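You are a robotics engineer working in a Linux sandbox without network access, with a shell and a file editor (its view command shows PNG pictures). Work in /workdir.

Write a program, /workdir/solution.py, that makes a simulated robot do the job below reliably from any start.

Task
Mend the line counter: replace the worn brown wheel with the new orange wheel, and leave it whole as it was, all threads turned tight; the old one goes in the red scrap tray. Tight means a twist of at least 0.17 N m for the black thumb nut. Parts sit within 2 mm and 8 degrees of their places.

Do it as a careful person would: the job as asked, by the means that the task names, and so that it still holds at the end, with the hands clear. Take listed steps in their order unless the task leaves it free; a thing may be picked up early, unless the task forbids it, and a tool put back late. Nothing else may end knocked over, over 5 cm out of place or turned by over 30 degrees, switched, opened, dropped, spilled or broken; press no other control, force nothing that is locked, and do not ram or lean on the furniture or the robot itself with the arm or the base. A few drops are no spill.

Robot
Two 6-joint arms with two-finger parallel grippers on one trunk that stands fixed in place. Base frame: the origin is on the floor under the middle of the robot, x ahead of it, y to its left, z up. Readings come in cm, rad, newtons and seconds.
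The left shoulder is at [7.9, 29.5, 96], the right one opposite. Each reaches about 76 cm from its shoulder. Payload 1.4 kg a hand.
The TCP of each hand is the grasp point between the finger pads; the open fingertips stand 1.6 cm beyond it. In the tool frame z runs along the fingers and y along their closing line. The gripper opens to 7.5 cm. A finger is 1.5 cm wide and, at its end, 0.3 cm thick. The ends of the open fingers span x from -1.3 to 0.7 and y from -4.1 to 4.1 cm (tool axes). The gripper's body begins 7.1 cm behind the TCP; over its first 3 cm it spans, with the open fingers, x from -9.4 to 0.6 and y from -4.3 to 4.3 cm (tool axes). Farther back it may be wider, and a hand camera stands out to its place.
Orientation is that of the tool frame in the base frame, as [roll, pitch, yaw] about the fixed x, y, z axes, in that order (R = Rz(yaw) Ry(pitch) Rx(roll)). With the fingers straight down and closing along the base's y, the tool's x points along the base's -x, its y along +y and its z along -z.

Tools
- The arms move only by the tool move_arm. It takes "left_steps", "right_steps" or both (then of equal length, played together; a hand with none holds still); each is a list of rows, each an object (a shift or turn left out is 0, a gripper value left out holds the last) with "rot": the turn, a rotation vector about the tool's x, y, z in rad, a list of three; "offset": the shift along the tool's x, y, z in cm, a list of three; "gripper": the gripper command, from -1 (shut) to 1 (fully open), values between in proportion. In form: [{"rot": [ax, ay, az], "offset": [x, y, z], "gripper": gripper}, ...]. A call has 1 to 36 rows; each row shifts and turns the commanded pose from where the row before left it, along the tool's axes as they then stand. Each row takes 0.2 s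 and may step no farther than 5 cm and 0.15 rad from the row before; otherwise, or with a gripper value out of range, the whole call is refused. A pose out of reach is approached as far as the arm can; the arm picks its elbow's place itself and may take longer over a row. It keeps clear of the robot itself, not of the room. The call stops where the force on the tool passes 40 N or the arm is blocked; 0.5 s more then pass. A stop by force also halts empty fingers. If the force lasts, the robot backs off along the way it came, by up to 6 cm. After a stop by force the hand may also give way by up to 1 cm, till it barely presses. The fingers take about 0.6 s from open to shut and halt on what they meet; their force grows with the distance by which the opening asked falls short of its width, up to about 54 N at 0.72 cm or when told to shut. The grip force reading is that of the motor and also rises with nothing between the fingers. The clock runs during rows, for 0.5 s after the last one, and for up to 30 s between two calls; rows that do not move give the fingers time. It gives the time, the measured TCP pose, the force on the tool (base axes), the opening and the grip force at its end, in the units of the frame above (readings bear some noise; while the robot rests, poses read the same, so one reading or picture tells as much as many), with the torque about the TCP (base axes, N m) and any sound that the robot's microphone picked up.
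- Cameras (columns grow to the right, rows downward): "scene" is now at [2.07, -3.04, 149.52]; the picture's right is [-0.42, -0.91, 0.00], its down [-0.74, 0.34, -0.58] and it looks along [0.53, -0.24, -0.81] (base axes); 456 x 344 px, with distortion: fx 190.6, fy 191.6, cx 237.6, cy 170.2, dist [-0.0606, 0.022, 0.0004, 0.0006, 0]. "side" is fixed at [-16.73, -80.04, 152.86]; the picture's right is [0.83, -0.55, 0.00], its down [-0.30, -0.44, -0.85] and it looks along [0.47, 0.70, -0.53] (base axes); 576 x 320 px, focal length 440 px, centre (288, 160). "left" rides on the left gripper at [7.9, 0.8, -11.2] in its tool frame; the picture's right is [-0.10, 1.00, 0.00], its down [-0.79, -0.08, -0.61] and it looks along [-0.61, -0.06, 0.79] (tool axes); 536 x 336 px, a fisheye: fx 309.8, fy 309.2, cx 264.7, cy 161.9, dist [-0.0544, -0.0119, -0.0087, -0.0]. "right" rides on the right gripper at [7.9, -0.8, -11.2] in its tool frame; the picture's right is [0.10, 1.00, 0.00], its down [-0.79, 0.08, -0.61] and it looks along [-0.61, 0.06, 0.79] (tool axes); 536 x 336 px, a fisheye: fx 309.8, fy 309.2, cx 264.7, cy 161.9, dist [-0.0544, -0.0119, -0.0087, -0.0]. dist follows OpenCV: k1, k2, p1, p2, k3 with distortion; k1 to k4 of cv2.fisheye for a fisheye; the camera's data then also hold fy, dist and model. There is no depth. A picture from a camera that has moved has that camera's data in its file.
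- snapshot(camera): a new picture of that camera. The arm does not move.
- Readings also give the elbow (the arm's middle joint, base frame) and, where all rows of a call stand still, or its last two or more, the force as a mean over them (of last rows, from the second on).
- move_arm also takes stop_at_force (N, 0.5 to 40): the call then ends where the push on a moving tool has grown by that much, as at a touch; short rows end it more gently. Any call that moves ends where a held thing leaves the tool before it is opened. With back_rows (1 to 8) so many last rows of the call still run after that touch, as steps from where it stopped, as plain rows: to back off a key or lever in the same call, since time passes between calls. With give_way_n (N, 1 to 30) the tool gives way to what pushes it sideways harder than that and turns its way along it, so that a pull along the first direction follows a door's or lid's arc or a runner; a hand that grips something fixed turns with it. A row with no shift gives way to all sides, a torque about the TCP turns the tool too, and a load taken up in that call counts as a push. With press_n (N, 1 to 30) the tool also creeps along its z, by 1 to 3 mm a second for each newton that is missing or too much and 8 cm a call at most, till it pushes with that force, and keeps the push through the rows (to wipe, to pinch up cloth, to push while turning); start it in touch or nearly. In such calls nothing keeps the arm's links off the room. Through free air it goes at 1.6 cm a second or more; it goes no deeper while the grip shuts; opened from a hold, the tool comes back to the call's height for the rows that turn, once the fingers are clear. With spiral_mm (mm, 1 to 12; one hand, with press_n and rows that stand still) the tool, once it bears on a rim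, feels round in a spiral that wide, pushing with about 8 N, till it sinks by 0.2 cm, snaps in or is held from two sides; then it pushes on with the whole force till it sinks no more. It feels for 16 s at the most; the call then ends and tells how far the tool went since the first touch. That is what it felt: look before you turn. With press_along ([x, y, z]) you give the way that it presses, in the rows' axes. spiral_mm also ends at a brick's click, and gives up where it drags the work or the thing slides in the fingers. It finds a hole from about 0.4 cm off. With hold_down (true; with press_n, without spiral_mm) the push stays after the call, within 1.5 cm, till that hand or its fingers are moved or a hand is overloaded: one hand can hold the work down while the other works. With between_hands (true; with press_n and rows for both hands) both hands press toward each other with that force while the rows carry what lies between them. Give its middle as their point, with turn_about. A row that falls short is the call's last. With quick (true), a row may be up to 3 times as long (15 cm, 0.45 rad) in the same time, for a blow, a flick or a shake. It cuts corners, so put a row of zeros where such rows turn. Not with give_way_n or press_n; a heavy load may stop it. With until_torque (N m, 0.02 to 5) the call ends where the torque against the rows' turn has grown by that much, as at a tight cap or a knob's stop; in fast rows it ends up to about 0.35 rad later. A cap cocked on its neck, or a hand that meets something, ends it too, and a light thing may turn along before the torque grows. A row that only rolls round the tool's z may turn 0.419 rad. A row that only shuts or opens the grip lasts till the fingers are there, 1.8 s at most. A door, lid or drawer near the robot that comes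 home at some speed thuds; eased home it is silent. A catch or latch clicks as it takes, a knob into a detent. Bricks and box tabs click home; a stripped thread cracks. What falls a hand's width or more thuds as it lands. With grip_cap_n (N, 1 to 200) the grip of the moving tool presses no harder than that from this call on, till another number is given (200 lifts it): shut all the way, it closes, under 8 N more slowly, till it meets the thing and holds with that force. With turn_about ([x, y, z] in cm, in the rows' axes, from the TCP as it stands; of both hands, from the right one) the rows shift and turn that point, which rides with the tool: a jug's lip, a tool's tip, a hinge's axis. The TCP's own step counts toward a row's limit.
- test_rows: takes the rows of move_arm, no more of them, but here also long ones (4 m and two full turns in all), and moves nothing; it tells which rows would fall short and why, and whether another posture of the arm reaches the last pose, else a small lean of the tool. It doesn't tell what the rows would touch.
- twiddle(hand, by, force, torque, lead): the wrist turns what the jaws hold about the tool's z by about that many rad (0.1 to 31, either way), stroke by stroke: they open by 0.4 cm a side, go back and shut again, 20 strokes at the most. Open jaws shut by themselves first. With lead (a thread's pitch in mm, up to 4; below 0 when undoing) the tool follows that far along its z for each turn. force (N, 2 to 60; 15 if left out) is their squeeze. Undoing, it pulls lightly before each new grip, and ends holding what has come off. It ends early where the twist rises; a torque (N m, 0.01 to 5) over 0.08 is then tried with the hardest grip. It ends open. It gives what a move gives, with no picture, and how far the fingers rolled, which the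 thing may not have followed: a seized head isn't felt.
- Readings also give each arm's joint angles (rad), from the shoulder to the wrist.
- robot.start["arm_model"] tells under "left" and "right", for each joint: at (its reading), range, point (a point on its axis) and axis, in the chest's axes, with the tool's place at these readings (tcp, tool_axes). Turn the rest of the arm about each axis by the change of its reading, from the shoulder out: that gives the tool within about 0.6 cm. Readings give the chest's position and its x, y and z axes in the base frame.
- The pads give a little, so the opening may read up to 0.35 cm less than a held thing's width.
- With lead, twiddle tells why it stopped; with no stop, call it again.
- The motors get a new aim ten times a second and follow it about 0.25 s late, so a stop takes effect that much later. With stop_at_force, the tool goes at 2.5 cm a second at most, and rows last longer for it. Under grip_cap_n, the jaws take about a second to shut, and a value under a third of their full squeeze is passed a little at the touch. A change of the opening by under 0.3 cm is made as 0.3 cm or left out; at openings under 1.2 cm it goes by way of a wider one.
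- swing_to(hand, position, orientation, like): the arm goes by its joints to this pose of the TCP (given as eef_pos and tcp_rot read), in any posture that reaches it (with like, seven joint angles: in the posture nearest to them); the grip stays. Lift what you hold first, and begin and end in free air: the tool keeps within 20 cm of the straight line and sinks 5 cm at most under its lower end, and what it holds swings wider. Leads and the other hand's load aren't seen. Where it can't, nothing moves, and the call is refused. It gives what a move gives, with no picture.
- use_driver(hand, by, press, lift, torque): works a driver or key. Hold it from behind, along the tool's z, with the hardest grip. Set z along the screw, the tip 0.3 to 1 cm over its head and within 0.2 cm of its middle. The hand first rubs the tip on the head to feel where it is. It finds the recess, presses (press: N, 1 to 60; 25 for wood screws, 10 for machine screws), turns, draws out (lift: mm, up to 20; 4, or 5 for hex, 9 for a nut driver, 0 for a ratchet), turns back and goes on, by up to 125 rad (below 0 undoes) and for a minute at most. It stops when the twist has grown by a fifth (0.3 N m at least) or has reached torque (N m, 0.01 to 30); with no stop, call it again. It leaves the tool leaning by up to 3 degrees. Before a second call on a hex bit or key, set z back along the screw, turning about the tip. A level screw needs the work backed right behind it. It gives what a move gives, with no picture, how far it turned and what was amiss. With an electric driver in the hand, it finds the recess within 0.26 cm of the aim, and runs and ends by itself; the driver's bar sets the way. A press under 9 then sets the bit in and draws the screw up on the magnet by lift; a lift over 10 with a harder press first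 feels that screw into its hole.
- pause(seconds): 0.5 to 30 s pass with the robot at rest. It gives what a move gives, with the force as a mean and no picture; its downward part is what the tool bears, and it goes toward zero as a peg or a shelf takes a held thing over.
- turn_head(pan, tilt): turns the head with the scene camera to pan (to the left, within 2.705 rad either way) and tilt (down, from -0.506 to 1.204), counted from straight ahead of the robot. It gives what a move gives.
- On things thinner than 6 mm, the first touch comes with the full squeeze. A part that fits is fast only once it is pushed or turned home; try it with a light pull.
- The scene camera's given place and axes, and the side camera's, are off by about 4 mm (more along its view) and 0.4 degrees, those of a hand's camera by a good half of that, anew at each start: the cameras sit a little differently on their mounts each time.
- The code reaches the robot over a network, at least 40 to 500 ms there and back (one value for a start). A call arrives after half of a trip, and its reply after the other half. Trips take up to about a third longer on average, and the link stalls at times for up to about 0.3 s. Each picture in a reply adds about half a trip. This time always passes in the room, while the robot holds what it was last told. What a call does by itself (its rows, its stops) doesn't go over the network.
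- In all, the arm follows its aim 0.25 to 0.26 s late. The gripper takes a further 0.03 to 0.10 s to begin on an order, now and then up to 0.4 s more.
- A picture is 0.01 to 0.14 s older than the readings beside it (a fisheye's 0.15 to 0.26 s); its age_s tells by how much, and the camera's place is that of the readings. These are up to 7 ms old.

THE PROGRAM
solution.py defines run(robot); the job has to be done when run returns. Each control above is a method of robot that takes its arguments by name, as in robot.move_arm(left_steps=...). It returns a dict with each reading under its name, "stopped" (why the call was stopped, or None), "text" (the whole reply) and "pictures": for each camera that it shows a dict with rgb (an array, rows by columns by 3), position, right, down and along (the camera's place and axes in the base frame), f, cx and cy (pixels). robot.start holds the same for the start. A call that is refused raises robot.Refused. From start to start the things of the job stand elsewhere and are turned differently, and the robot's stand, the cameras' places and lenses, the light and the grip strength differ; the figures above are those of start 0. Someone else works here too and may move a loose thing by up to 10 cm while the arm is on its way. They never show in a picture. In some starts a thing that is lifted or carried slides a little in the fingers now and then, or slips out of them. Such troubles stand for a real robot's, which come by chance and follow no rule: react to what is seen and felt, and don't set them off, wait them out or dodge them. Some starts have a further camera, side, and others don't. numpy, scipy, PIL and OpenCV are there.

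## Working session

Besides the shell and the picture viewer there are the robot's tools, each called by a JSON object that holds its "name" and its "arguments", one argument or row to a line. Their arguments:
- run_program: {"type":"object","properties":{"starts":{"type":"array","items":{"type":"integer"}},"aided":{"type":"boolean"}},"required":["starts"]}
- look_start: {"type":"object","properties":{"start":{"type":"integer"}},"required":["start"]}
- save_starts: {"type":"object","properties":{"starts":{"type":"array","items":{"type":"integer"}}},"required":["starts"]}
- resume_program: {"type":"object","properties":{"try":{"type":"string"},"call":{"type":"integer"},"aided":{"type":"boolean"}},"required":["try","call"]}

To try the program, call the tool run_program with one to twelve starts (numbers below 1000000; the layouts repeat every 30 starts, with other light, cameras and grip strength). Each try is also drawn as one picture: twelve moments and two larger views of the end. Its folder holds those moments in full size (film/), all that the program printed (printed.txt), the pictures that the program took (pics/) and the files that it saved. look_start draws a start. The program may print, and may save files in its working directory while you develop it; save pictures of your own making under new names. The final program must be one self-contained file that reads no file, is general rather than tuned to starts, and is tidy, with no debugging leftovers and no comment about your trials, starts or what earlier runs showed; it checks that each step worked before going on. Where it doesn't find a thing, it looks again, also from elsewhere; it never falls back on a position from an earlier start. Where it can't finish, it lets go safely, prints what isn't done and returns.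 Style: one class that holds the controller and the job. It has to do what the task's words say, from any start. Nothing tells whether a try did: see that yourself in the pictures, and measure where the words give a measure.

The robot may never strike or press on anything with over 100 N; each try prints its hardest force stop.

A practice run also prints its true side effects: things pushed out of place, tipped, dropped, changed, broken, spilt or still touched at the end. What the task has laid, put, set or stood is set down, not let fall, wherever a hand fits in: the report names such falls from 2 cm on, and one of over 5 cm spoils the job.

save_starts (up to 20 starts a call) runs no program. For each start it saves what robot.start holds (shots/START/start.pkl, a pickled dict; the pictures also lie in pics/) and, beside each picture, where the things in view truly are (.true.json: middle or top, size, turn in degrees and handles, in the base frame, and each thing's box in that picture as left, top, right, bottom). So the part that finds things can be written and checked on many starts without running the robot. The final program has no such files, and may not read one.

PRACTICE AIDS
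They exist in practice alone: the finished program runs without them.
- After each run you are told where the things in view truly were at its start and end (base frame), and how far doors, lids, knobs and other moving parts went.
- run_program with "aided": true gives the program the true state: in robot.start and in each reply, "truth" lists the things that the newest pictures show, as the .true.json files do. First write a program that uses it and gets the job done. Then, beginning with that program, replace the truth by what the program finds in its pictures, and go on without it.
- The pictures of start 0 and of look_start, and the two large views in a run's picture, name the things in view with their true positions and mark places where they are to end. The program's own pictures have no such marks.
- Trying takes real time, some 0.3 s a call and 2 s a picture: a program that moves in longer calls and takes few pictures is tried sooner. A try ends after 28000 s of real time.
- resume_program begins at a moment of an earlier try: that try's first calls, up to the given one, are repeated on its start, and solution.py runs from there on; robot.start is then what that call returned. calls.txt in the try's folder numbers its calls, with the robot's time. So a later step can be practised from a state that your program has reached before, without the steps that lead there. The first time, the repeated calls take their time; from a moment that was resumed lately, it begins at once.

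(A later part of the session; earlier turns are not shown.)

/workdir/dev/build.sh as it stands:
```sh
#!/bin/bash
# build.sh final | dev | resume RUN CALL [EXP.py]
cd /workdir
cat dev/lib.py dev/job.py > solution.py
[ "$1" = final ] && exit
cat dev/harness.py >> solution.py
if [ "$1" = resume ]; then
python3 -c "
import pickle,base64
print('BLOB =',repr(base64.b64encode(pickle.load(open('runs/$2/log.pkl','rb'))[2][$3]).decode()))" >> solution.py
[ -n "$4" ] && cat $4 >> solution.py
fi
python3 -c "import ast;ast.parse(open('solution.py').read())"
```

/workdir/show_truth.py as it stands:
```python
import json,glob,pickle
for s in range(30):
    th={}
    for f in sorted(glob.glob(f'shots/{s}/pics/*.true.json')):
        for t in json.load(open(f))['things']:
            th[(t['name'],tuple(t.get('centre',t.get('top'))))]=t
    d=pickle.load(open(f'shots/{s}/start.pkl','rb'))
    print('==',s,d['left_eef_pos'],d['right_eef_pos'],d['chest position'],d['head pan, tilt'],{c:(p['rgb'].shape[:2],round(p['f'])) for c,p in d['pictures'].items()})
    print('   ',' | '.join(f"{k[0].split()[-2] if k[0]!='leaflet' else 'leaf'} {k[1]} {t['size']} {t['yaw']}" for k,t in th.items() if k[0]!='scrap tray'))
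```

View /tmp/s.png

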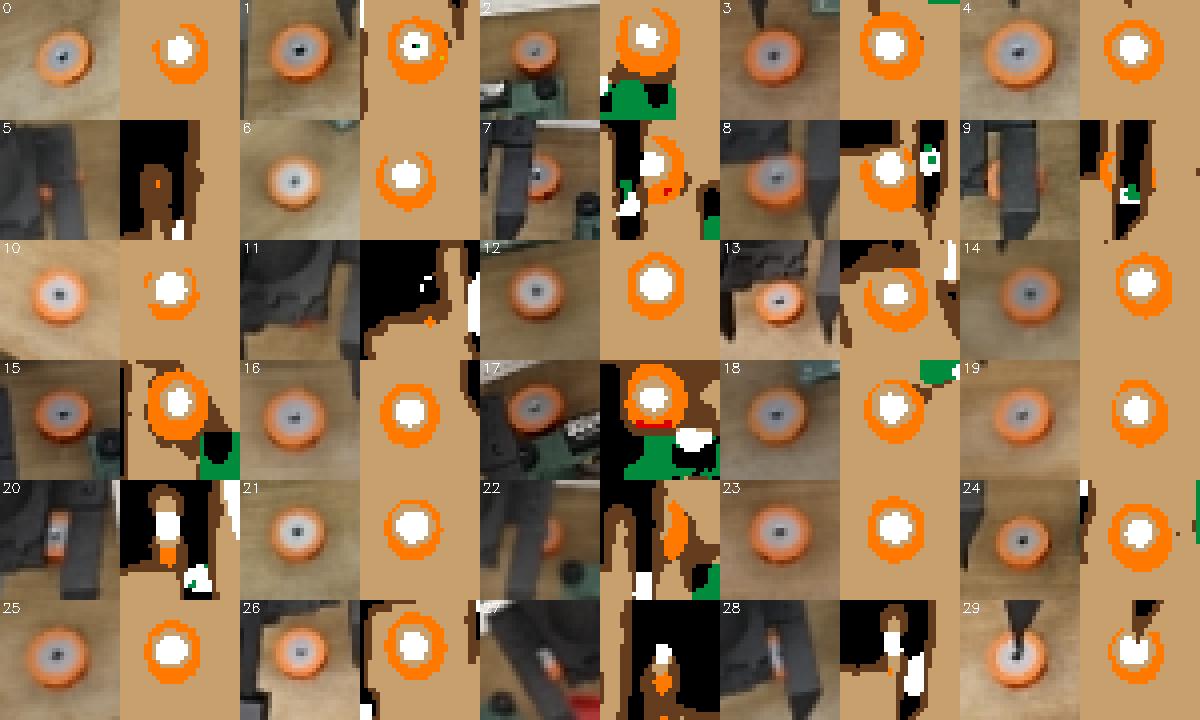

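```bash
cd /workdir && dev/build.sh dev && python3 show_truth.py | head -32
```

```text
== 0 [33.35, 21.14, 98.71] [26.05, -8.17, 98.72] [-0.01, -0.0, 95.98] [-0.428, 0.953] {'scene': ((344, 456), 191), 'right': ((336, 536), 310), 'left': ((336, 536), 310), 'side': ((320, 576), 440)}
    orange (40.1, 15.2, 74.8) [5.2, 5.2, 1.6] -14.0 | dial (51.5, 4.5, 81.0) [14.0, 3.0, 2.8] -90.0 | thumb (51.5, 10.3, 81.3) [2.5, 2.5, 1.4] -90.0 | thumb (51.5, -1.3, 81.3) [2.5, 2.5, 1.4] -90.0 | brown (51.5, 4.5, 76.6) [5.2, 5.2, 1.6] -90.0 | scrap (46.9, -14.7, 75.5) [12.0, 10.0, 3.0] -41.0 | leaf (72.6, 6.2, 87.3) [42.0, 19.3, 26.5] -87.0
== 1 [30.38, 13.55, 98.75] [29.53, -15.35, 98.78] [0.03, 0.0, 95.99] [-0.122, 1.065] {'scene': ((344, 456), 230), 'right': ((336, 536), 310), 'left': ((336, 536), 310), 'side': ((320, 576), 440)}
    orange (41.1, 19.4, 74.8) [5.2, 5.2, 1.6] 95.0 | dial (46.5, -0.5, 81.0) [14.0, 3.0, 2.8] -90.0 | thumb (46.5, 5.3, 81.3) [2.5, 2.5, 1.4] -90.0 | thumb (46.5, -6.3, 81.3) [2.5, 2.5, 1.4] -90.0 | brown (46.5, -0.5, 76.6) [5.2, 5.2, 1.6] -90.0 | scrap (42.2, -18.7, 75.5) [12.0, 10.0, 3.0] -18.0 | leaf (70.3, -5.3, 87.3) [42.0, 19.3, 26.5] -91.0
== 2 [31.69, 23.34, 98.74] [31.16, -11.69, 98.75] [-0.03, 0.01, 96.01] [-0.143, 0.97] {'scene': ((344, 456), 190), 'right': ((336, 536), 310), 'left': ((336, 536), 310), 'side': ((320, 576), 440)}
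    orange (55.8, 5.1, 74.8) [5.2, 5.2, 1.6] 122.0 | counter (46.5, 9.5, 78.9) [3.0, 3.0, 1.0] -90.0 | dial (46.5, 9.5, 81.0) [14.0, 3.0, 2.8] -90.0 | thumb (46.5, 15.3, 81.3) [2.5, 2.5, 1.4] -90.0 | thumb (46.5, 3.7, 81.3) [2.5, 2.5, 1.4] -90.0 | brown (46.5, 9.5, 76.6) [5.2, 5.2, 1.6] -90.0 | scrap (47.1, -10.5, 75.5) [12.0, 10.0, 3.0] 65.0
== 3 [29.59, 15.3, 98.76] [31.1, -11.65, 98.82] [0.01, 0.0, 96.01] [-0.063, 1.061] {'scene': ((344, 456), 212), 'right': ((336, 536), 310), 'left': ((336, 536), 310), 'side': ((320, 576), 440)}
    orange (37.8, 15.2, 74.8) [5.2, 5.2, 1.6] -96.0 | dial (46.5, 4.5, 81.0) [14.0, 3.0, 2.8] -90.0 | thumb (46.5, 10.3, 81.3) [2.5, 2.5, 1.4] -90.0 | thumb (46.5, -1.3, 81.3) [2.5, 2.5, 1.4] -90.0 | brown (46.5, 4.5, 76.6) [5.2, 5.2, 1.6] -90.0 | scrap (39.4, -10.8, 75.5) [12.0, 10.0, 3.0] -98.0 | leaf (65.6, 3.0, 87.3) [42.0, 19.3, 26.5] -75.0
== 4 [29.97, 14.62, 98.75] [30.09, -14.06, 98.66] [0.01, 0.02, 95.99] [-0.134, 1.066] {'scene': ((344, 456), 257), 'right': ((336, 536), 310), 'left': ((336, 536), 310), 'side': ((320, 576), 440)}
    orange (36.8, 15.1, 74.8) [5.2, 5.2, 1.6] -99.0 | dial (46.5, -0.5, 81.0) [14.0, 3.0, 2.8] -90.0 | thumb (46.5, 5.3, 81.3) [2.5, 2.5, 1.4] -90.0 | thumb (46.5, -6.3, 81.3) [2.5, 2.5, 1.4] -90.0 | brown (46.5, -0.5, 76.6) [5.2, 5.2, 1.6] -90.0 | scrap (45.4, -20.9, 75.5) [12.0, 10.0, 3.0] -95.0 | leaf (64.7, 0.2, 87.3) [42.0, 19.3, 26.5] -82.0
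== 5 [26.42, 6.65, 98.84] [28.98, -16.42, 98.79] [-0.0, -0.0, 95.99] [-0.232, 0.965] {'scene': ((344, 456), 192), 'right': ((336, 536), 310), 'left': ((336, 536), 310), 'side': ((320, 576), 366)}
    orange (51.4, 5.2, 74.8) [5.2, 5.2, 1.6] -15.0 | counter (51.5, -10.5, 78.9) [3.0, 3.0, 1.0] -90.0 | dial (51.5, -10.5, 81.0) [14.0, 3.0, 2.8] -90.0 | thumb (51.5, -4.7, 81.3) [2.5, 2.5, 1.4] -90.0 | thumb (51.5, -16.3, 81.3) [2.5, 2.5, 1.4] -90.0 | brown (51.5, -10.5, 76.6) [5.2, 5.2, 1.6] -90.0 | scrap (48.3, -29.0, 75.5) [12.0, 10.0, 3.0] -136.0
== 6 [29.32, 15.72, 98.71] [26.19, -8.0, 98.73] [-0.0, -0.02, 96.01] [0.061, 1.033] {'scene': ((344, 456), 196), 'right': ((336, 536), 310), 'left': ((336, 536), 310), 'side': ((320, 576), 440)}
    orange (33.1, 10.8, 74.8) [5.2, 5.2, 1.6] 26.0 | counter (47.4, 4.2, 78.9) [3.0, 3.0, 1.0] -45.0 | dial (47.4, 4.2, 81.0) [14.0, 3.0, 2.8] -45.0 | thumb (43.3, 8.3, 81.3) [2.5, 2.5, 1.4] -45.0 | thumb (51.5, 0.1, 81.3) [2.5, 2.5, 1.4] -45.0 | brown (47.4, 4.2, 76.6) [5.2, 5.2, 1.6] -45.0 | leaf (62.4, 18.5, 87.3) [42.0, 19.3, 26.5] -44.0 | scrap (62.6, -9.0, 75.5) [12.0, 10.0, 3.0] -142.0
== 7 [30.46, 13.67, 98.79] [31.39, -11.56, 98.76] [0.0, -0.01, 96.0] [0.07, 1.073] {'scene': ((344, 456), 204), 'right': ((336, 536), 310), 'left': ((336, 536), 310), 'side': ((320, 576), 437)}
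    orange (53.9, 11.6, 74.8) [5.2, 5.2, 1.6] -29.0 | dial (46.5, -0.5, 81.0) [14.0, 3.0, 2.8] -90.0 | thumb (46.5, 5.3, 81.3) [2.5, 2.5, 1.4] -90.0 | thumb (46.5, -6.3, 81.3) [2.5, 2.5, 1.4] -90.0 | brown (46.5, -0.5, 76.6) [5.2, 5.2, 1.6] -90.0 | scrap (39.5, -14.1, 75.5) [12.0, 10.0, 3.0] -56.0 | leaf (71.4, -6.6, 87.3) [42.0, 19.3, 26.5] -90.0
== 8 [30.9, 12.59, 98.79] [30.77, -13.89, 98.97] [0.01, -0.01, 96.0] [-0.084, 1.004] {'scene': ((344, 456), 249), 'right': ((336, 536), 310), 'left': ((336, 536), 310), 'side': ((320, 576), 413)}
    orange (49.1, 17.4, 74.8) [5.2, 5.2, 1.6] 150.0 | counter (46.5, -0.5, 78.9) [3.0, 3.0, 1.0] -90.0 | dial (46.5, -0.5, 81.0) [14.0, 3.0, 2.8] -90.0 | thumb (46.5, 5.3, 81.3) [2.5, 2.5, 1.4] -90.0 | thumb (46.5, -6.3, 81.3) [2.5, 2.5, 1.4] -90.0 | brown (46.5, -0.5, 76.6) [5.2, 5.2, 1.6] -90.0 | scrap (47.1, -19.3, 75.5) [12.0, 10.0, 3.0] 2.0 | leaf (67.7, -1.5, 87.3) [42.0, 19.3, 26.5] -88.0
== 9 [26.46, 6.61, 98.82] [32.26, -22.65, 101.57] [-0.01, 0.02, 95.99] [-0.187, 1.031] {'scene': ((344, 456), 230), 'right': ((336, 536), 310), 'left': ((336, 536), 310), 'side': ((320, 576), 388)}
    orange (44.9, 4.4, 74.8) [5.2, 5.2, 1.6] 79.0 | dial (46.5, -10.5, 81.0) [14.0, 3.0, 2.8] -90.0 | thumb (46.5, -4.7, 81.3) [2.5, 2.5, 1.4] -90.0 | thumb (46.5, -16.3, 81.3) [2.5, 2.5, 1.4] -90.0 | brown (46.5, -10.5, 76.6) [5.2, 5.2, 1.6] -90.0 | scrap (41.0, -31.0, 75.5) [12.0, 10.0, 3.0] -72.0 | leaf (67.9, -17.3, 87.3) [42.0, 19.3, 26.5] -97.0
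== 10 [32.11, 22.77, 98.71] [27.15, -3.47, 98.77] [-0.01, -0.0, 96.01] [0.487, 0.941] {'scene': ((344, 456), 199), 'right': ((336, 536), 310), 'left': ((336, 536), 310), 'side': ((320, 576), 440)}
    orange (32.0, 9.4, 74.8) [5.2, 5.2, 1.6] -103.0 | counter (46.5, 9.5, 78.9) [3.0, 3.0, 1.0] -90.0 | dial (46.5, 9.5, 81.0) [14.0, 3.0, 2.8] -90.0 | thumb (46.5, 15.3, 81.3) [2.5, 2.5, 1.4] -90.0 | thumb (46.5, 3.7, 81.3) [2.5, 2.5, 1.4] -90.0 | brown (46.5, 9.5, 76.6) [5.2, 5.2, 1.6] -90.0 | scrap (37.3, -4.2, 75.5) [12.0, 10.0, 3.0] -68.0 | leaf (71.8, 11.3, 87.3) [42.0, 19.3, 26.5] -93.0
== 11 [28.71, 16.92, 98.67] [26.15, -8.12, 98.75] [0.0, 0.01, 96.0] [0.094, 1.054] {'scene': ((344, 456), 219), 'right': ((336, 536), 310), 'left': ((336, 536), 310), 'side': ((320, 576), 437)}
    orange (48.5, 24.0, 74.8) [5.2, 5.2, 1.6] -101.0 | counter (46.5, 4.5, 78.9) [3.0, 3.0, 1.0] -90.0 | dial (46.5, 4.5, 81.0) [14.0, 3.0, 2.8] -90.0 | thumb (46.5, 10.3, 81.3) [2.5, 2.5, 1.4] -90.0 | thumb (46.5, -1.3, 81.3) [2.5, 2.5, 1.4] -90.0 | brown (46.5, 4.5, 76.6) [5.2, 5.2, 1.6] -90.0 | scrap (42.2, -13.7, 75.5) [12.0, 10.0, 3.0] -105.0 | leaf (65.5, -3.2, 87.3) [42.0, 19.3, 26.5] -88.0
== 12 [26.2, 8.07, 98.74] [27.69, -18.55, 103.17] [-0.0, -0.02, 95.99] [-0.234, 1.054] {'scene': ((344, 456), 210), 'right': ((336, 536), 310), 'left': ((336, 536), 310), 'side': ((320, 576), 404)}
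    orange (36.7, -6.8, 74.8) [5.2, 5.2, 1.6] -64.0 | dial (46.5, -5.5, 81.0) [14.0, 3.0, 2.8] -90.0 | thumb (46.5, 0.3, 81.3) [2.5, 2.5, 1.4] -90.0 | thumb (46.5, -11.3, 81.3) [2.5, 2.5, 1.4] -90.0 | brown (46.5, -5.5, 76.6) [5.2, 5.2, 1.6] -90.0 | scrap (38.5, -25.3, 75.5) [12.0, 10.0, 3.0] -106.0
== 13 [28.8, 17.01, 98.72] [26.98, -3.66, 98.82] [-0.01, 0.01, 96.01] [0.044, 1.004] {'scene': ((344, 456), 184), 'right': ((336, 536), 310), 'left': ((336, 536), 310), 'side': ((320, 576), 382)}
    orange (44.1, 25.3, 74.8) [5.2, 5.2, 1.6] -27.0 | counter (51.5, 9.5, 78.9) [3.0, 3.0, 1.0] -90.0 | dial (51.5, 9.5, 81.0) [14.0, 3.0, 2.8] -90.0 | thumb (51.5, 15.3, 81.3) [2.5, 2.5, 1.4] -90.0 | thumb (51.5, 3.7, 81.3) [2.5, 2.5, 1.4] -90.0 | brown (51.5, 9.5, 76.6) [5.2, 5.2, 1.6] -90.0 | scrap (47.8, -8.3, 75.5) [12.0, 10.0, 3.0] 108.0
== 14 [33.5, 20.89, 98.75] [26.17, -8.02, 98.75] [0.01, -0.0, 96.0] [0.159, 1.018] {'scene': ((344, 456), 237), 'right': ((336, 536), 310), 'left': ((336, 536), 310), 'side': ((320, 576), 416)}
    orange (41.8, 19.6, 74.8) [5.2, 5.2, 1.6] 150.0 | counter (51.5, 4.5, 78.9) [3.0, 3.0, 1.0] -90.0 | dial (51.5, 4.5, 81.0) [14.0, 3.0, 2.8] -90.0 | thumb (51.5, 10.3, 81.3) [2.5, 2.5, 1.4] -90.0 | thumb (51.5, -1.3, 81.3) [2.5, 2.5, 1.4] -90.0 | brown (51.5, 4.5, 76.6) [5.2, 5.2, 1.6] -90.0 | scrap (49.6, -13.2, 75.5) [12.0, 10.0, 3.0] 178.0
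== 15 [26.15, 7.58, 98.8] [33.24, -21.15, 98.73] [0.01, -0.01, 96.01] [-0.169, 1.061] {'scene': ((344, 456), 234), 'right': ((336, 536), 310), 'left': ((336, 536), 310), 'side': ((320, 576), 440)}
    orange (54.5, -1.1, 74.8) [5.2, 5.2, 1.6] -47.0 | counter (46.5, -10.5, 78.9) [3.0, 3.0, 1.0] -90.0 | dial (46.5, -10.5, 81.0) [14.0, 3.0, 2.8] -90.0 | thumb (46.5, -4.7, 81.3) [2.5, 2.5, 1.4] -90.0 | thumb (46.5, -16.3, 81.3) [2.5, 2.5, 1.4] -90.0 | brown (46.5, -10.5, 76.6) [5.2, 5.2, 1.6] -90.0 | scrap (35.2, -12.9, 75.5) [12.0, 10.0, 3.0] 96.0 | leaf (72.0, -12.7, 87.3) [42.0, 19.3, 26.5] -93.0Exception ignored on flushing sys.stdout:
BrokenPipeError: [Errno 32] Broken pipe
```

{"name": "run_program", "arguments": {
  "starts": [2,9,16],
  "aided": true
}}

```text
start 2: the program ran to its end; ended at 176 s after 87 calls; force stops 0; side effects: none; picture: runs/013_start2/film.png
truly, at the start (base frame, cm): new orange wheel middle [55.8, 5.1, 74.8], turned 122.0 degrees; brass counter gear middle [46.5, 9.5, 78.9], turned -90.0 degrees; dial bridge middle [46.5, 9.5, 81.0], turned -90.0 degrees; black thumb nut middle [46.5, 15.3, 81.3], turned -90.0 degrees; black thumb nut middle [46.5, 3.7, 81.3], turned -90.0 degrees; worn brown wheel middle [46.5, 9.5, 76.6], turned -90.0 degrees; scrap tray top [47.1, -10.5, 74.4], turned 65.0 degrees; red scrap tray middle [47.1, -10.5, 75.5], turned 65.0 degrees
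truly, at the end (base frame, cm): new orange wheel middle [55.8, 5.1, 74.8], turned 122.0 degrees; brass counter gear middle [46.5, 9.5, 78.9], turned -90.0 degrees; dial bridge middle [46.5, 9.5, 81.0], turned -90.0 degrees; black thumb nut middle [46.5, 15.3, 81.3], turned -90.0 degrees; black thumb nut middle [46.5, 3.7, 81.3], turned -90.0 degrees; worn brown wheel middle [46.5, 9.5, 76.6], turned -90.0 degrees; scrap tray top [47.1, -10.5, 74.4], turned 65.0 degrees; red scrap tray middle [47.1, -10.5, 75.5], turned 65.0 degrees; green t-shirt middle [54.9, -48.5, 74.2], its own corners (two of the hem, then the upper outer ends) [[28.9, -66.8, 74.2], [28.9, -30.3, 74.3], [67.6, -21.1, 74.3], [67.6, -76.0, 74.3]], the middle of its top edge [77.3, -48.5, 74.2], 100% lying open; leaflet middle [72.6, 10.1, 87.3], turned -91.0 degrees
[20] Trying again: the fingers missed the left nut.
py", line 1159, in step
    s.mark(f'===== {s.todo} {name} -> {goal}'); return Mender.step(s, name, goal)
                                                       ~~~~~~~~~~~^^^^^^^^^^^^^^^
  File "solution.py", line 1098, in step
    return self.move(name, goal)
           ~~~~~~~~~^^^^^^^^^^^^
  File "solution.py", line 1072, in move
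    plan = self.approach(name, goal)
  File "solution.py", line 879, in approach
    self.seek(name)
    ~~~~~~~~~^^^^^^
  File "solution.py", line 781, in seek
    raise RuntimeError(f'the {name} is not to be found')
RuntimeError: the left nut is not to be found

start 9: the program ran to its end; ended at 177 s after 86 calls; force stops 0; side effects: none; picture: runs/013_start9/film.png
truly, at the start (base frame, cm): new orange wheel middle [44.9, 4.4, 74.8], turned 79.0 degrees; dial bridge middle [46.5, -10.5, 81.0], turned -90.0 degrees; black thumb nut middle [46.5, -4.7, 81.3], turned -90.0 degrees; black thumb nut middle [46.5, -16.3, 81.3], turned -90.0 degrees; worn brown wheel middle [46.5, -10.5, 76.6], turned -90.0 degrees; scrap tray top [41.0, -31.0, 74.4], turned -72.0 degrees; red scrap tray middle [41.0, -31.0, 75.5], turned -72.0 degrees; leaflet middle [67.9, -17.3, 87.3], turned -97.0 degrees
truly, at the end (base frame, cm): new orange wheel middle [44.9, 4.4, 74.8], turned 79.0 degrees; brass counter gear middle [46.5, -10.5, 78.9], turned -90.0 degrees; dial bridge middle [46.5, -10.5, 81.0], turned -90.0 degrees; black thumb nut middle [46.5, -4.7, 81.3], turned -90.0 degrees; black thumb nut middle [46.5, -16.3, 81.3], turned -90.0 degrees; worn brown wheel middle [46.5, -10.5, 76.6], turned -90.0 degrees; scrap tray top [41.0, -31.0, 74.4], turned -72.0 degrees; red scrap tray middle [41.0, -31.0, 75.5], turned -72.0 degrees; leaflet middle [67.9, -17.3, 87.3], turned -97.0 degrees
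[19] Trying again: the fingers missed the left nut.
py", line 1159, in step
    s.mark(f'===== {s.todo} {name} -> {goal}'); return Mender.step(s, name, goal)
                                                       ~~~~~~~~~~~^^^^^^^^^^^^^^^
  File "solution.py", line 1098, in step
    return self.move(name, goal)
           ~~~~~~~~~^^^^^^^^^^^^
  File "solution.py", line 1072, in move
    plan = self.approach(name, goal)
  File "solution.py", line 879, in approach
    self.seek(name)
    ~~~~~~~~~^^^^^^
  File "solution.py", line 781, in seek
    raise RuntimeError(f'the {name} is not to be found')
RuntimeError: the left nut is not to be found

start 16: the program ran to its end; ended at 329 s after 167 calls; force stops 0; side effects: none; picture: runs/013_start16/film.png
truly, at the start (base frame, cm): new orange wheel middle [39.9, 1.1, 74.8], turned -147.0 degrees; brass counter gear middle [51.5, 4.5, 78.9], turned -90.0 degrees; dial bridge middle [51.5, 4.5, 81.0], turned -90.0 degrees; black thumb nut middle [51.5, 10.3, 81.3], turned -90.0 degrees; black thumb nut middle [51.5, -1.3, 81.3], turned -90.0 degrees; worn brown wheel middle [51.5, 4.5, 76.6], turned -90.0 degrees; scrap tray top [45.3, -12.7, 74.4], turned -104.0 degrees; red scrap tray middle [45.3, -12.7, 75.5], turned -104.0 degrees
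truly, at the end (base frame, cm): new orange wheel middle [39.9, 1.1, 74.8], turned -147.0 degrees; brass counter gear middle [51.5, 4.5, 78.9], turned -90.0 degrees; dial bridge middle [51.5, 4.5, 81.0], turned -90.0 degrees; black thumb nut middle [34.2, -3.7, 74.7], turned -95.0 degrees; black thumb nut middle [51.5, -1.3, 81.3], turned -90.0 degrees; worn brown wheel middle [51.5, 4.5, 76.6], turned -90.0 degrees; scrap tray top [45.3, -12.7, 74.4], turned -104.0 degrees; red scrap tray middle [45.3, -12.7, 75.5], turned -104.0 degrees; leaflet middle [70.2, 2.9, 87.3], turned -88.0 degrees
[99] Trying again: the fingers missed the right nut.
y", line 1159, in step
    s.mark(f'===== {s.todo} {name} -> {goal}'); return Mender.step(s, name, goal)
                                                       ~~~~~~~~~~~^^^^^^^^^^^^^^^
  File "solution.py", line 1098, in step
    return self.move(name, goal)
           ~~~~~~~~~^^^^^^^^^^^^
  File "solution.py", line 1072, in move
    plan = self.approach(name, goal)
  File "solution.py", line 879, in approach
    self.seek(name)
    ~~~~~~~~~^^^^^^
  File "solution.py", line 781, in seek
    raise RuntimeError(f'the {name} is not to be found')
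RuntimeError: the right nut is not to be found
```

```bash
cd /workdir && cut -c1-220 runs/013_start2/dbg.txt | head -40; echo; cut -c1-220 runs/013_start16/dbg.txt | head -110
```

```text
   4    5.1 counter [47.45 10.8  74.  ] -0.0 {'tray': array([  1.22, -20.28]), 'new wheel': array([ 9.2, -4.4])}
   4    5.1 MARK ===== 0 left nut -> table
   4    5.1 plan ('left', 'tilt 15', array([   0.,    0., -100.,   90.]), 'cost 1.1') to [-17.2   4.8   0. ] 3.0s
   7   11.9   look good 0.98 share 0.55 n 485 tip [-6.3   1.16 14.34] moved [ 5.76 13.05  2.62]
   7   11.9 mount [-2.92 -0.17  0.86 -0.38 -0.06  0.07]
   9   16.5   look good 0.98 share 0.46 n 504 tip [-0.13  5.78 10.52] moved [ 0.22 -0.38  0.7 ]
  11   21.3   look good 0.97 share 0.21 n 275 tip [ 0.21  5.57 10.02] moved [ 3.15 -0.68  0.05]
  13   29.2   look good 0.98 share 0.39 n 392 tip [-11.99   3.25  10.95] moved [0.25 0.37 0.56]
  18   41.4   settle 5 miss [106.77  12.02  -1.92] bias [ 16.8  16.8 -13.8]
  19   43.1   glide miss [106.74   8.93   4.2 ] F [0.5, -1.2, 1.1]
  20   44.6 PRINT Trying again: the fingers missed the left nut.
  22   52.8 plan ('left', 'tilt 20', array([0., 0.]), 'cost 0.3') to [-17.2   4.8   0. ] 1.3s
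  25   60.5   look good 0.96 share 0.43 n 460 tip [1.38 7.82 8.86] moved [-1.18  1.84 -0.44]
  25   60.5    sight left nut good 0.00 share 0.75 n 0 [0.  5.8 1.2] moved [ 0. -0. -0.] rot [0. 0. 0.] true (array([0. , 5.8, 6.6]), -90.0, 0)
  25   60.5    sight left nut good 0.48 share 0.51 n 10 [7.09 4.43 0.01] moved [ 4.54 -2.55  0.06] rot [  0.    0.  155.6] true (array([0. , 5.8, 6.6]), -90.0, 0)
  25   60.5    sight left nut good 0.38 share 1.00 n 12 [-1.31 29.   -0.01] moved [-15.11 -28.85  -0.09] rot [ 0.  -0.  64.7] true (array([0. , 5.8, 6.6]), -90.0, 0)
  25   60.5    sight left nut good 0.55 share 0.50 n 12 [5.84 4.47 1.21] moved [ 3.78 -3.68  0.09] rot [  0.    0.  161.8] true (array([0. , 5.8, 6.6]), -90.0, 0)
  28   64.2   look good 0.96 share 0.49 n 420 tip [-4.41  7.73 11.42] moved [-0.45  0.26 -0.07]
  28   64.2    sight left nut good 0.03 share 0.80 n 1 [0.21 5.94 1.2 ] moved [2.1  1.4  0.01] rot [-0.  0. -0.] true (array([0. , 5.8, 6.6]), -90.0, 0)
  28   64.2    sight left nut good 0.43 share 1.00 n 12 [-4.81 31.09 -0.02] moved [-17.31 -49.51  -0.21] rot [ 0.  -0.  62.6] true (array([0. , 5.8, 6.6]), -90.0, 0)
  28   64.2    sight left nut good 0.69 share 0.52 n 11 [ 8.5   5.19 -0.  ] moved [ 1.47  2.95 -0.03] rot [ -0.    0.  163.5] true (array([0. , 5.8, 6.6]), -90.0, 0)
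  30   66.9   look good 0.93 share 0.49 n 366 tip [-10.45   2.03  11.32] moved [-0.25  0.27 -0.59]
  30   66.9    sight left nut good 0.04 share 0.76 n 1 [-0.35  5.8   1.2 ] moved [-3.5  -0.   -0.01] rot [-0. -0.  0.] true (array([0. , 5.8, 6.6]), -90.0, 0)
  30   66.9    sight left nut good 0.50 share 1.00 n 14 [-8.99 25.96 -0.03] moved [-12.91 -60.72  -0.28] rot [ 0.  -0.  53.2] true (array([0. , 5.8, 6.6]), -90.0, 0)
  30   66.9    sight left nut good 0.71 share 0.68 n 12 [11.45  8.17  0.01] moved [5.37 4.81 0.09] rot [-0.  -0.   9.5] true (array([0. , 5.8, 6.6]), -90.0, 0)
  32   70.0   look good 0.99 share 0.23 n 274 tip [ 2.78  1.62 11.67] moved [-0.63 -1.02 -0.17]
  32   70.0    sight left nut good 0.00 share 0.00 n 0 [0.  5.8 1.2] moved [ 0. -0.  0.] rot [0. 0. 0.] true (array([0. , 5.8, 6.6]), -90.0, 0)
  32   70.0    sight left nut good 0.56 share 1.00 n 15 [ 1.61 26.   -0.01] moved [ -9.6  -30.95  -0.14] rot [-0.  -0.  61.2] true (array([0. , 5.8, 6.6]), -90.0, 0)
  32   70.0    sight left nut good 0.55 share 0.49 n 11 [4.69 8.09 0.  ] moved [-3.14  2.85  0.03] rot [-0.   0.  91.3] true (array([0. , 5.8, 6.6]), -90.0, 0)
  32   70.0    sight left nut good 0.55 share 0.91 n 11 [29.53 -2.03  0.01] moved [26.94 19.97  0.13] rot [ 0.   0.  45.2] true (array([ 0. , -5.8,  6.6]), -90.0, 0)
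  32   70.0    sight left nut good 0.41 share 0.85 n 7 [ 24.14 -22.26  -0.03] moved [-38.63  17.45  -0.27] rot [-0. -0. 89.] true (array([ 0. , -5.8,  6.6]), -90.0, 0)
  34   73.3   look good 0.92 share 0.50 n 305 tip [-10.16  14.61  11.54] moved [-2.16 -0.24  0.39]
  34   73.3    sight left nut good 0.00 share 0.00 n 0 [0.  5.8 1.2] moved [ 0.  0. -0.] rot [0. 0. 0.] true (array([0. , 5.8, 6.6]), -90.0, 0)
  34   73.3    sight left nut good 0.28 share 1.00 n 8 [-8.47 36.34 -0.02] moved [  1.73 -45.61  -0.16] rot [ 0. -0. 58.] true (array([0. , 5.8, 6.6]), -90.0, 0)
  34   73.3    sight left nut good 0.00 share 0.00 n 0 [0.41 2.85 1.2 ] moved [-0.  0.  0.] rot [  0.   0. 166.] true (array([0. , 5.8, 6.6]), -90.0, 0)
  36   76.4   look good 0.93 share 0.39 n 302 tip [ 2.86 14.6  11.78] moved [-1.08 -0.01  1.15]
  36   76.4    sight left nut good 0.53 share 0.43 n 10 [0.17 5.46 1.2 ] moved [ 1.66 -3.4   0.  ] rot [ 0.  -0.  -1.6] true (array([0. , 5.8, 6.6]), -90.0, 0)
  36   76.4    sight left nut good 0.44 share 1.00 n 11 [ 3.47 41.79  0.01] moved [10.49 15.5   0.13] rot [-0.  -0.  64.1] true (array([0. , 5.8, 6.6]), -90.0, 0)
  36   76.4    sight left nut good 0.67 share 0.75 n 6 [ 36.22 -35.88   0.13] moved [ 74.18 -72.76   1.34] rot [ -0.   0. 135.] true (array([ 0. , -5.8,  6.6]), -90.0, 0)
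  36   76.4    sight left nut good 0.50 share 0.86 n 6 [ 36.56 -25.18   0.11] moved [ 78.58 -62.79   1.13] rot [ -0.   -0.  135.5] true (array([ 0. , -5.8,  6.6]), -90.0, 0)

   4    6.2 counter [51.65  5.6  74.  ] -0.0 {'tray': array([ -5.61, -17.38]), 'new wheel': array([-12.72,  -3.53])}
   4    6.2 MARK ===== 0 left nut -> table
   4    6.2 plan ('left', 'tilt 20', array([   0.,    0., -100.,   70.]), 'cost 1.6') to [-17.2  -8.4   0. ] 3.2s
   7   13.5   look good 0.99 share 0.55 n 468 tip [-6.92  1.09 13.95] moved [-0.51 16.19  0.1 ]
   7   13.5 mount [ 3.75  1.01 -3.98 -0.21  0.21 -0.03]
   9   18.0   look good 0.97 share 0.46 n 492 tip [-0.01  5.86 10.52] moved [ 0.26 -1.65  0.38]
  11   22.3   look good 0.99 share 0.25 n 330 tip [ 0.13  5.57 10.07] moved [ 2.28 -0.45 -0.15]
  13   30.1   look good 0.88 share 0.46 n 379 tip [ 0.1   5.96 10.09] moved [1.44 0.49 0.32]
  16   36.9   settle 3 miss [ 0.31  0.33 -1.67] bias [ 1.13 -0.03  1.86]
  17   38.6   glide miss [-0.29  0.32  0.53] F [0.6, 0.1, 1.9]
  19   42.7   stroke [-0.28  0.07  0.17] M [-0.14, -0.04, -0.05] grip 2.35 51.2 true (array([0. , 5.8, 6.6]), 81.0, 0)
  22   47.8   stroke [0.16 0.14 0.27] M [0.02, -0.06, 0.01] grip 4.06 0.0 true (array([0. , 5.8, 6.6]), 81.0, 0)
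  24   51.9   stroke [-0.24  0.16  0.16] M [-0.04, 0.25, -0.06] grip 2.38 50.9 true (array([0. , 5.8, 6.7]), -108.0, 0)
  27   56.6   stroke [0.13 0.08 0.37] M [0.07, -0.05, 0.03] grip 3.97 0.0 true (array([0. , 5.8, 6.7]), -108.0, 0)
  29   60.8   stroke [-0.24  0.1   0.12] M [-0.33, -0.22, -0.04] grip 2.35 50.3 true (array([0. , 5.8, 6.7]), 62.0, 0)
  32   65.5   stroke [0.18 0.04 0.31] M [0.06, -0.04, 0.02] grip 4.06 0.0 true (array([0. , 5.8, 6.7]), 63.0, 0)
  34   69.8   stroke [-0.24  0.14  0.12] M [-0.14, 0.05, -0.06] grip 2.35 51.0 true (array([0. , 5.8, 6.8]), -126.0, 0)
  37   74.6   stroke [0.06 0.02 0.23] M [0.05, -0.06, 0.05] grip 4.03 0.0 true (array([0. , 5.8, 6.8]), -126.0, 0)
  39   78.8   stroke [-0.26  0.14  0.16] M [-0.17, 0.18, -0.06] grip 2.35 50.8 true (array([0. , 5.8, 6.8]), 45.0, 0)
  42   83.5   stroke [0.15 0.02 0.37] M [0.03, -0.1, 0.04] grip 4.06 0.1 true (array([0. , 5.8, 6.8]), 45.0, 0)
  44   87.6   stroke [-0.23  0.13  0.12] M [-0.21, -0.24, -0.05] grip 2.35 50.9 true (array([0. , 5.8, 6.9]), -143.0, 0)
  47   92.3   stroke [0.19 0.14 0.16] M [0.04, -0.05, 0.05] grip 4.03 0.0 true (array([0. , 5.8, 6.9]), -143.0, 0)
  49   96.5   stroke [-0.23  0.15  0.11] M [-0.25, -0.19, -0.06] grip 2.38 51.1 true (array([0. , 5.8, 6.9]), 29.0, 0)
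  52  101.3   stroke [0.19 0.05 0.3 ] M [0.04, -0.04, 0.08] grip 3.97 0.1 true (array([0. , 5.8, 6.9]), 29.0, 0)
  54  105.5   stroke [-0.18  0.08  0.16] M [-0.13, -0.02, -0.02] grip 2.38 50.8 true (array([0. , 5.8, 7. ]), -161.0, 0)
  57  111.1   stroke [0.21 0.01 0.28] M [0.03, -0.06, 0.06] grip 4.06 0.0 true (array([0. , 5.8, 7. ]), -161.0, 0)
  59  115.1   stroke [-0.2   0.13  0.12] M [-0.16, 0.18, -0.06] grip 2.35 50.8 true (array([0. , 5.8, 7. ]), 10.0, 0)
  62  120.3   stroke [0.16 0.14 0.21] M [0.04, -0.07, 0.03] grip 4.03 0.0 true (array([0. , 5.8, 7. ]), 11.0, 0)
  64  124.4   stroke [-0.24  0.1   0.18] M [-0.08, 0.26, -0.04] grip 2.35 50.7 true (array([0. , 5.8, 7.1]), -179.0, 0)
  67  129.3   stroke [ 0.09 -0.01  0.2 ] M [0.03, -0.04, 0.07] grip 4.06 0.1 true (array([0. , 5.8, 7.1]), -179.0, 0)
  69  133.4   stroke [-0.18  0.16  0.11] M [-0.33, -0.53, -0.08] grip 2.35 51.0 true (array([0. , 5.8, 7.1]), -7.0, 0)
  72  139.0   stroke [0.12 0.07 0.27] M [-0.01, -0.06, 0.06] grip 4.06 0.1 true (array([0. , 5.8, 7.1]), -7.0, 0)
  74  143.2   stroke [-0.06  0.09  0.16] M [-0.2, 0.01, -0.07] grip 2.38 51.4 true (array([0. , 5.8, 7.2]), 165.0, 0)
  77  148.5   stroke [ 0.17 -0.02  0.27] M [0.06, -0.03, 0.05] grip 3.97 0.0 true (array([0. , 5.8, 7.2]), 165.0, 0)
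  79  152.5   stroke [-0.03 -0.05  1.07] M [0.01, -0.06, -0.03] grip 2.38 51.3 true (array([0.1, 5.6, 8.2]), -24.0, 1)
  82  158.4   look good 0.87 share 0.27 n 149 tip [-17.4   -8.06   4.63] moved [ 1.09  1.4  -2.3 ]
  84  162.4   glide miss [ 1.9  -2.16 -4.27] F [0.7, 1.5, 4.2] load [-17.39  -8.18  -0.07] true (array([-17.3,  -8.2,   0. ]), -95.0, 1)
  88  166.6   look good 0.91 share 0.21 n 127 tip [-17.15  -8.38   4.85] moved [-1.14 -0.55 -0.8 ]
  88  166.6    sight left nut good 1.00 share 1.00 n 56 [-17.29  -8.18  -0.06] moved [ 1.01 -0.07 -0.63] rot [0.  0.2 2.2] true (array([-17.3,  -8.2,   0. ]), -95.0, 0)
  88  166.6 MARK ===== 1 right nut -> table
  88  166.6 plan ('left', 'tilt 30', array([   0.,    0., -100.,   30.]), 'cost 3.0') to [-17.2   9.6   0. ] 6.6s
  90  176.3   look good 0.96 share 0.40 n 418 tip [ 0.18 -5.94 10.62] moved [-1.87 -1.38 -0.62]
  92  179.1   look good 0.93 share 0.49 n 455 tip [-0.25 -5.61 10.1 ] moved [-2.12  1.83 -1.14]
  94  185.5   look good 0.91 share 0.21 n 251 tip [ 0.04 -5.37 10.13] moved [ 1.57  1.98 -0.33]
  97  192.4   settle 3 miss [-0.1   0.21 -1.18] bias [-0.39  0.27 -1.4 ]
  98  194.3   glide miss [ 1.23 -1.57  4.12] F [4.6, -2.3, 0.0]
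  99  195.6 PRINT Trying again: the fingers missed the right nut.
 101  199.1 plan ('left', 'tilt 20', array([0., 0.]), 'cost 0.3') to [-17.2   9.6   0. ] 1.4s
 104  206.9   look good 0.97 share 0.42 n 435 tip [-0.14 -5.66  9.32] moved [ 0.3   1.57 -0.9 ]
 104  206.9    sight right nut good 0.00 share 0.76 n 0 [-0.  -5.8  1.2] moved [-0.  0. -0.] rot [0. 0. 0.] true (array([ 0. , -5.8,  6.6]), -90.0, 0)
 104  206.9    sight right nut good 0.48 share 0.62 n 11 [ 7.96 -6.36  0.01] moved [ 3.63 -5.64  0.06] rot [  0.   -0.  178.1] true (array([ 0. , -5.8,  6.6]), -90.0, 0)
 104  206.9    sight right nut good 0.47 share 0.85 n 8 [31.59 -8.44  0.04] moved [40.41 -6.22  0.39] rot [-0.  -0.  41.6] true (array([ 0. , -5.8,  6.6]), -90.0, 0)
 104  206.9    sight right nut good 0.28 share 0.72 n 5 [21.88 -2.91  0.02] moved [22.52 18.03  0.2 ] rot [-0. -0. 54.] true (array([ 0. , -5.8,  6.6]), -90.0, 0)
 104  206.9    sight right nut good 0.73 share 0.73 n 8 [29.58 29.92  0.04] moved [13.78 39.19  0.42] rot [ 0.  -0.  89.7] true (array([ 0. , -5.8,  6.6]), -90.0, 0)
 104  206.9    sight right nut good 0.55 share 0.65 n 6 [ 31.4  -30.71   0.1 ] moved [ 86.01 -47.07   1.03] rot [ -0.    0.  153.4] true (array([ 0. , -5.8,  6.6]), -90.0, 0)
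 104  206.9    sight right nut good 0.15 share 0.57 n 2 [ 21.27 -20.67  -0.01] moved [-17.26   3.33  -0.11] rot [-0.   0.  89.7] true (array([ 0. , -5.8,  6.6]), -90.0, 0)
 104  206.9    sight right nut good 0.50 share 0.57 n 6 [ 27.53 -11.48  -0.01] moved [-16.73  -4.76  -0.11] rot [-0.  -0.  90.1] true (array([ 0. , -5.8,  6.6]), -90.0, 0)
 106  209.6   look good 0.97 share 0.49 n 388 tip [-6.06 -5.92 12.44] moved [-0.19 -0.44 -0.45]
 106  209.6    sight right nut good 0.04 share 0.73 n 1 [ 0.   -6.03  1.2 ] moved [ 0.05 -2.32 -0.  ] rot [0. 0. 0.] true (array([ 0. , -5.8,  6.6]), -90.0, 0)
 106  209.6    sight right nut good 0.56 share 0.62 n 10 [ 9.01 -6.13  0.  ] moved [ 2.09 -3.35  0.04] rot [  -0.    -0.  -174.9] true (array([ 0. , -5.8,  6.6]), -90.0, 0)
 106  209.6    sight right nut good 0.43 share 0.82 n 6 [30.9  -8.09  0.03] moved [ 30.96 -18.91   0.29] rot [-0.  -0.  91.3] true (array([ 0. , -5.8,  6.6]), -90.0, 0)
 106  209.6    sight right nut good 0.37 share 0.90 n 7 [22.07 -3.06  0.02] moved [22.27 18.42  0.18] rot [-0.   0.  50.1] true (array([ 0. , -5.8,  6.6]), -90.0, 0)
 106  209.6    sight right nut good 0.89 share 0.86 n 16 [ 21.72 -12.03  -0.02] moved [-10.35  36.03  -0.16] rot [  0.   -0.  160.7] true (array([ 0. , -5.8,  6.6]), -90.0, 0)
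 106  209.6    sight right nut good 0.53 share 0.88 n 8 [24.62 18.08 -0.05] moved [-37.8  -57.22  -0.51] rot [ 0.  -0.  89.7] true (array([ 0. , -5.8,  6.6]), -90.0, 0)
 106  209.6    sight right nut good 0.71 share 0.64 n 10 [-4.08 25.93 -0.  ] moved [-2.81 -4.66 -0.02] rot [ -0.    0.  175.6] true (array([ 0. , -5.8,  6.6]), -90.0, 0)
 106  209.6    sight right nut good 0.78 share 0.47 n 7 [25.03  3.86 -0.02] moved [-19.67  -3.36  -0.16] rot [-0.   0.   0.8] true (array([ 0. , -5.8,  6.6]), -90.0, 0)
 106  209.6    sight right nut good 0.89 share 0.86 n 16 [ 21.69 -12.03  -0.05] moved [-75.15 -14.31  -0.54] rot [ 0.  -0.  94.8] true (array([ 0. , -5.8,  6.6]), -90.0, 0)
 106  209.6    sight right nut good 0.78 share 0.86 n 14 [ 21.63 -12.02  -0.03] moved [-39.69 -24.24  -0.32] rot [ 0.  -0.  85.5] true (array([ 0. , -5.8,  6.6]), -90.0, 0)
 108  212.4   look good 0.96 share 0.52 n 347 tip [-12.07  -0.12  12.6 ] moved [-2.1  -0.91  0.29]
 108  212.4    sight right nut good 0.04 share 0.74 n 1 [-0.07 -6.08  1.2 ] moved [-0.65 -2.84 -0.  ] rot [ 0. -0. -0.] true (array([ 0. , -5.8,  6.6]), -90.0, 0)
 108  212.4    sight right nut good 0.44 share 1.00 n 11 [-10.8   26.24  -0.03] moved [-18.73 -56.38  -0.28] rot [ 0.  -0.  60.4] true (array([ 0. , -5.8,  6.6]), -90.0, 0)
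 108  212.4    sight right nut good 0.67 share 0.65 n 10 [11.21 -9.42  0.01] moved [  2.85 -11.59   0.08] rot [ -0.   -0.  165.7] true (array([ 0. , -5.8,  6.6]), -90.0, 0)
 108  212.4    sight right nut good 0.44 share 0.89 n 7 [24.05 -4.76 -0.04] moved [-47.53  46.4   -0.41] rot [-0.   0.  -0.3] true (array([ 0. , -5.8,  6.6]), -90.0, 0)
 108  212.4    sight right nut good 0.69 share 0.59 n 9 [11.54 -8.43 -0.04] moved [-73.63   3.12  -0.44] rot [-0.   0.  57.9] true (array([ 0. , -5.8,  6.6]), -90.0, 0)
 108  212.4    sight right nut good 0.93 share 0.88 n 14 [27.44  1.07 -0.02] moved [-17.57  -5.26  -0.21] rot [  0.   -0.  162.1] true (array([ 0. , -5.8,  6.6]), -90.0, 0)
 110  215.6   look good 0.97 share 0.31 n 306 tip [ 1.21 -0.01 12.99] moved [-0.4  -1.15  0.5 ]
 110  215.6    sight right nut good 0.10 share 0.50 n 2 [ 0.2  -6.01  1.2 ] moved [ 2.05 -2.11  0.01] rot [ 0.   0.  -0.2] true (array([ 0. , -5.8,  6.6]), -90.0, 0)
 110  215.6    sight right nut good 0.58 share 0.90 n 11 [28.87 -7.44  0.02] moved [26.48 23.03  0.18] rot [ -0.   -0.  162.8] true (array([ 0. , -5.8,  6.6]), -90.0, 0)
 110  215.6    sight right nut good 0.56 share 1.00 n 14 [ 0.12 26.1  -0.01] moved [ -8.68 -32.75  -0.13] rot [ 0.  -0.  61.9] true (array([ 0. , -5.8,  6.6]), -90.0, 0)
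 110  215.6    sight right nut good 0.56 share 0.51 n 10 [ 5.51 -8.77  0.01] moved [ 2.13 -2.74  0.05] rot [  0.    0.  139.2] true (array([ 0. , -5.8,  6.6]), -90.0, 0)
 110  215.6    sight right nut good 0.75 share 0.84 n 12 [25.3  23.59  0.01] moved [ 2.18 31.48  0.1 ] rot [-0.   0.  31.3] true (array([ 0. , -5.8,  6.6]), -90.0, 0)
 110  215.6    sight right nut good 0.57 share 0.82 n 8 [ 26.38 -30.77   0.06] moved [ 60.06 -41.22   0.64] rot [ -0.    0.  145.7] true (array([ 0. , -5.8,  6.6]), -90.0, 0)
 110  215.6    sight right nut good 0.91 share 0.50 n 10 [26.74  8.98 -0.01] moved [-18.65  -2.2   -0.14] rot [-0.   0.   0.9] true (array([ 0. , -5.8,  6.6]), -90.0, 0)
 110  215.6    sight right nut good 0.36 share 1.00 n 9 [21.68  0.82 -0.01] moved [-19.15  -5.77  -0.15] rot [ 0.  -0.  82.8] true (array([ 0. , -5.8,  6.6]), -90.0, 0)
 110  215.6    sight right nut good 0.52 share 1.00 n 13 [ 16.08 -16.49  -0.02] moved [-31.19   7.15  -0.15] rot [-0.   0.  91.7] true (array([ 0. , -5.8,  6.6]), -90.0, 0)
 112  219.0   look good 0.90 share 0.54 n 301 tip [-11.84 -13.06  13.08] moved [0.24 0.16 0.58]
 112  219.0    sight right nut good 0.05 share 0.74 n 1 [ 0.38 -4.94  1.2 ] moved [3.78 8.55 0.03] rot [-0.  0.  0.] true (array([ 0. , -5.8,  6.6]), -90.0, 0)
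 112  219.0    sight right nut good 0.55 share 0.73 n 6 [ 33.19 -17.88   0.09] moved [87.9   5.19  0.86] rot [   0.    -0.  -179.2] true (array([ 0. , -5.8,  6.6]), -90.0, 0)
 112  219.0    sight right nut good 0.54 share 0.87 n 7 [ 33.48 -25.17   0.09] moved [ 84.25 -20.99   0.92] rot [ -0.   -0.  171.1] true (array([ 0. , -5.8,  6.6]), -90.0, 0)
 112  219.0    sight right nut good 0.58 share 0.80 n 7 [ 33.   -14.01   0.09] moved [86.02 -4.11  0.86] rot [ -0.    0.  179.2] true (array([ 0. , -5.8,  6.6]), -90.0, 0)
 112  219.0    sight right nut good 0.50 share 0.88 n 7 [29.41 -4.67  0.01] moved [ 6.08 -2.75  0.12] rot [-0.  -0.  90.4] true (array([ 0. , -5.8,  6.6]), -90.0, 0)
 112  219.0    sight right nut good 0.50 share 0.84 n 8 [ 18.9  -22.36   0.  ] moved [1.03 0.41 0.03] rot [-0. -0.  1.] true (array([ 0. , -5.8,  6.6]), -90.0, 0)
 112  219.0    sight right nut good 0.75 share 0.89 n 12 [ 22.89 -10.09   0.03] moved [46.87 29.13  0.32] rot [  -0.     0.  -175.7] true (array([ 0. , -5.8,  6.6]), -90.0, 0)
 112  219.0    sight right nut good 0.79 share 0.78 n 11 [ 22.76 -10.06   0.03] moved [ 43.58 -28.61   0.35] rot [ 0.  -0.  89.6] true (array([ 0. , -5.8,  6.6]), -90.0, 0)
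 112  219.0    sight right nut good 0.00 share 0.00 n 0 [ 0.4 -2.   1.2] moved [-0.  0.  0.] rot [  0.  -0. 180.] true (array([ 0. , -5.8,  6.6]), -90.0, 0)
 114  222.2   look good 1.00 share 0.02 n 23 tip [  1.69 -10.59  13.07] moved [0. 0. 0.]
 114  222.2    sight right nut good 0.00 share 0.00 n 0 [ 0.  -5.8  1.2] moved [ 0.  0. -0.] rot [0. 0. 0.] true (array([ 0. , -5.8,  6.6]), -90.0, 0)
 114  222.2    sight right nut good 0.53 share 0.81 n 9 [29.88 -7.74  0.02] moved [25.79  1.6   0.18] rot [ 0.  -0.  43.5] true (array([ 0. , -5.8,  6.6]), -90.0, 0)
 114  222.2    sight right nut good 0.47 share 0.85 n 8 [ 28.72 -22.59   0.06] moved [ 73.17 -13.92   0.65] rot [ -0.   -0.  161.7] true (array([ 0. , -5.8,  6.6]), -90.0, 0)
 114  222.2    sight right nut good 0.58 share 0.49 n 11 [ 5.77 -7.31  0.  ] moved [-14.5   -8.65   0.  ] rot [-0.  -0.  64.1] true (array([ 0. , -5.8,  6.6]), -90.0, 0)
 114  222.2    sight right nut good 0.77 share 1.00 n 20 [ 20.27 -12.47  -0.01] moved [-11.49  38.37  -0.12] rot [  0.1  -0.  157. ] true (array([ 0. , -5.8,  6.6]), -90.0, 0)
 114  222.2    sight right nut good 0.62 share 0.72 n 8 [ 28.95 -30.39   0.08] moved [ 73.14 -44.66   0.81] rot [ -0.    0.  154.1] true (array([ 0. , -5.8,  6.6]), -90.0, 0)
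 114  222.2    sight right nut good 0.48 share 1.00 n 14 [16.95 -9.28  0.01] moved [  0.87 -12.46   0.09] rot [-0.  -0.  58.2] true (array([ 0. , -5.8,  6.6]), -90.0, 0)
 114  222.2    sight right nut good 0.62 share 0.80 n 10 [ 28.67 -18.55   0.  ] moved [-1.25 -7.47  0.03] rot [  0.    0.  179.1] true (array([ 0. , -5.8,  6.6]), -90.0, 0)
 114  222.2    sight right nut good 0.38 share 1.00 n 10 [20.63 -3.2   0.  ] moved [ 4.28 -8.05  0.03] rot [ 0.  -0.  41.3] true (array([ 0. , -5.8,  6.6]), -90.0, 0)
 114  222.2    sight right nut good 0.43 share 0.91 n 9 [23.21  3.83 -0.01] moved [-17.95  -3.72  -0.14] rot [  0.    0.  177.5] true (array([ 0. , -5.8,  6.6]), -90.0, 0)
 114  222.2    sight right nut good 0.69 share 1.00 n 18 [ 20.22 -12.47  -0.05] moved [-69.77  -8.7   -0.46] rot [ 0.   0.  -7.2] true (array([ 0. , -5.8,  6.6]), -90.0, 0)
 116  226.3   look good 0.93 share 0.60 n 295 tip [-22.2    0.34  12.5 ] moved [-0.92  0.75 -0.12]
 116  226.3    sight right nut good 0.24 share 0.71 n 4 [ 0.54 -5.72  1.2 ] moved [5.35 0.77 0.01] rot [0.  0.  0.8] true (array([ 0. , -5.8,  6.6]), -90.0, 0)
 116  226.3    sight right nut good 0.55 share 0.65 n 6 [15.76 -8.47 -0.  ] moved [-3.    0.93 -0.03] rot [ -0.    0.  165.9] true (array([ 0. , -5.8,  6.6]), -90.0, 0)
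```

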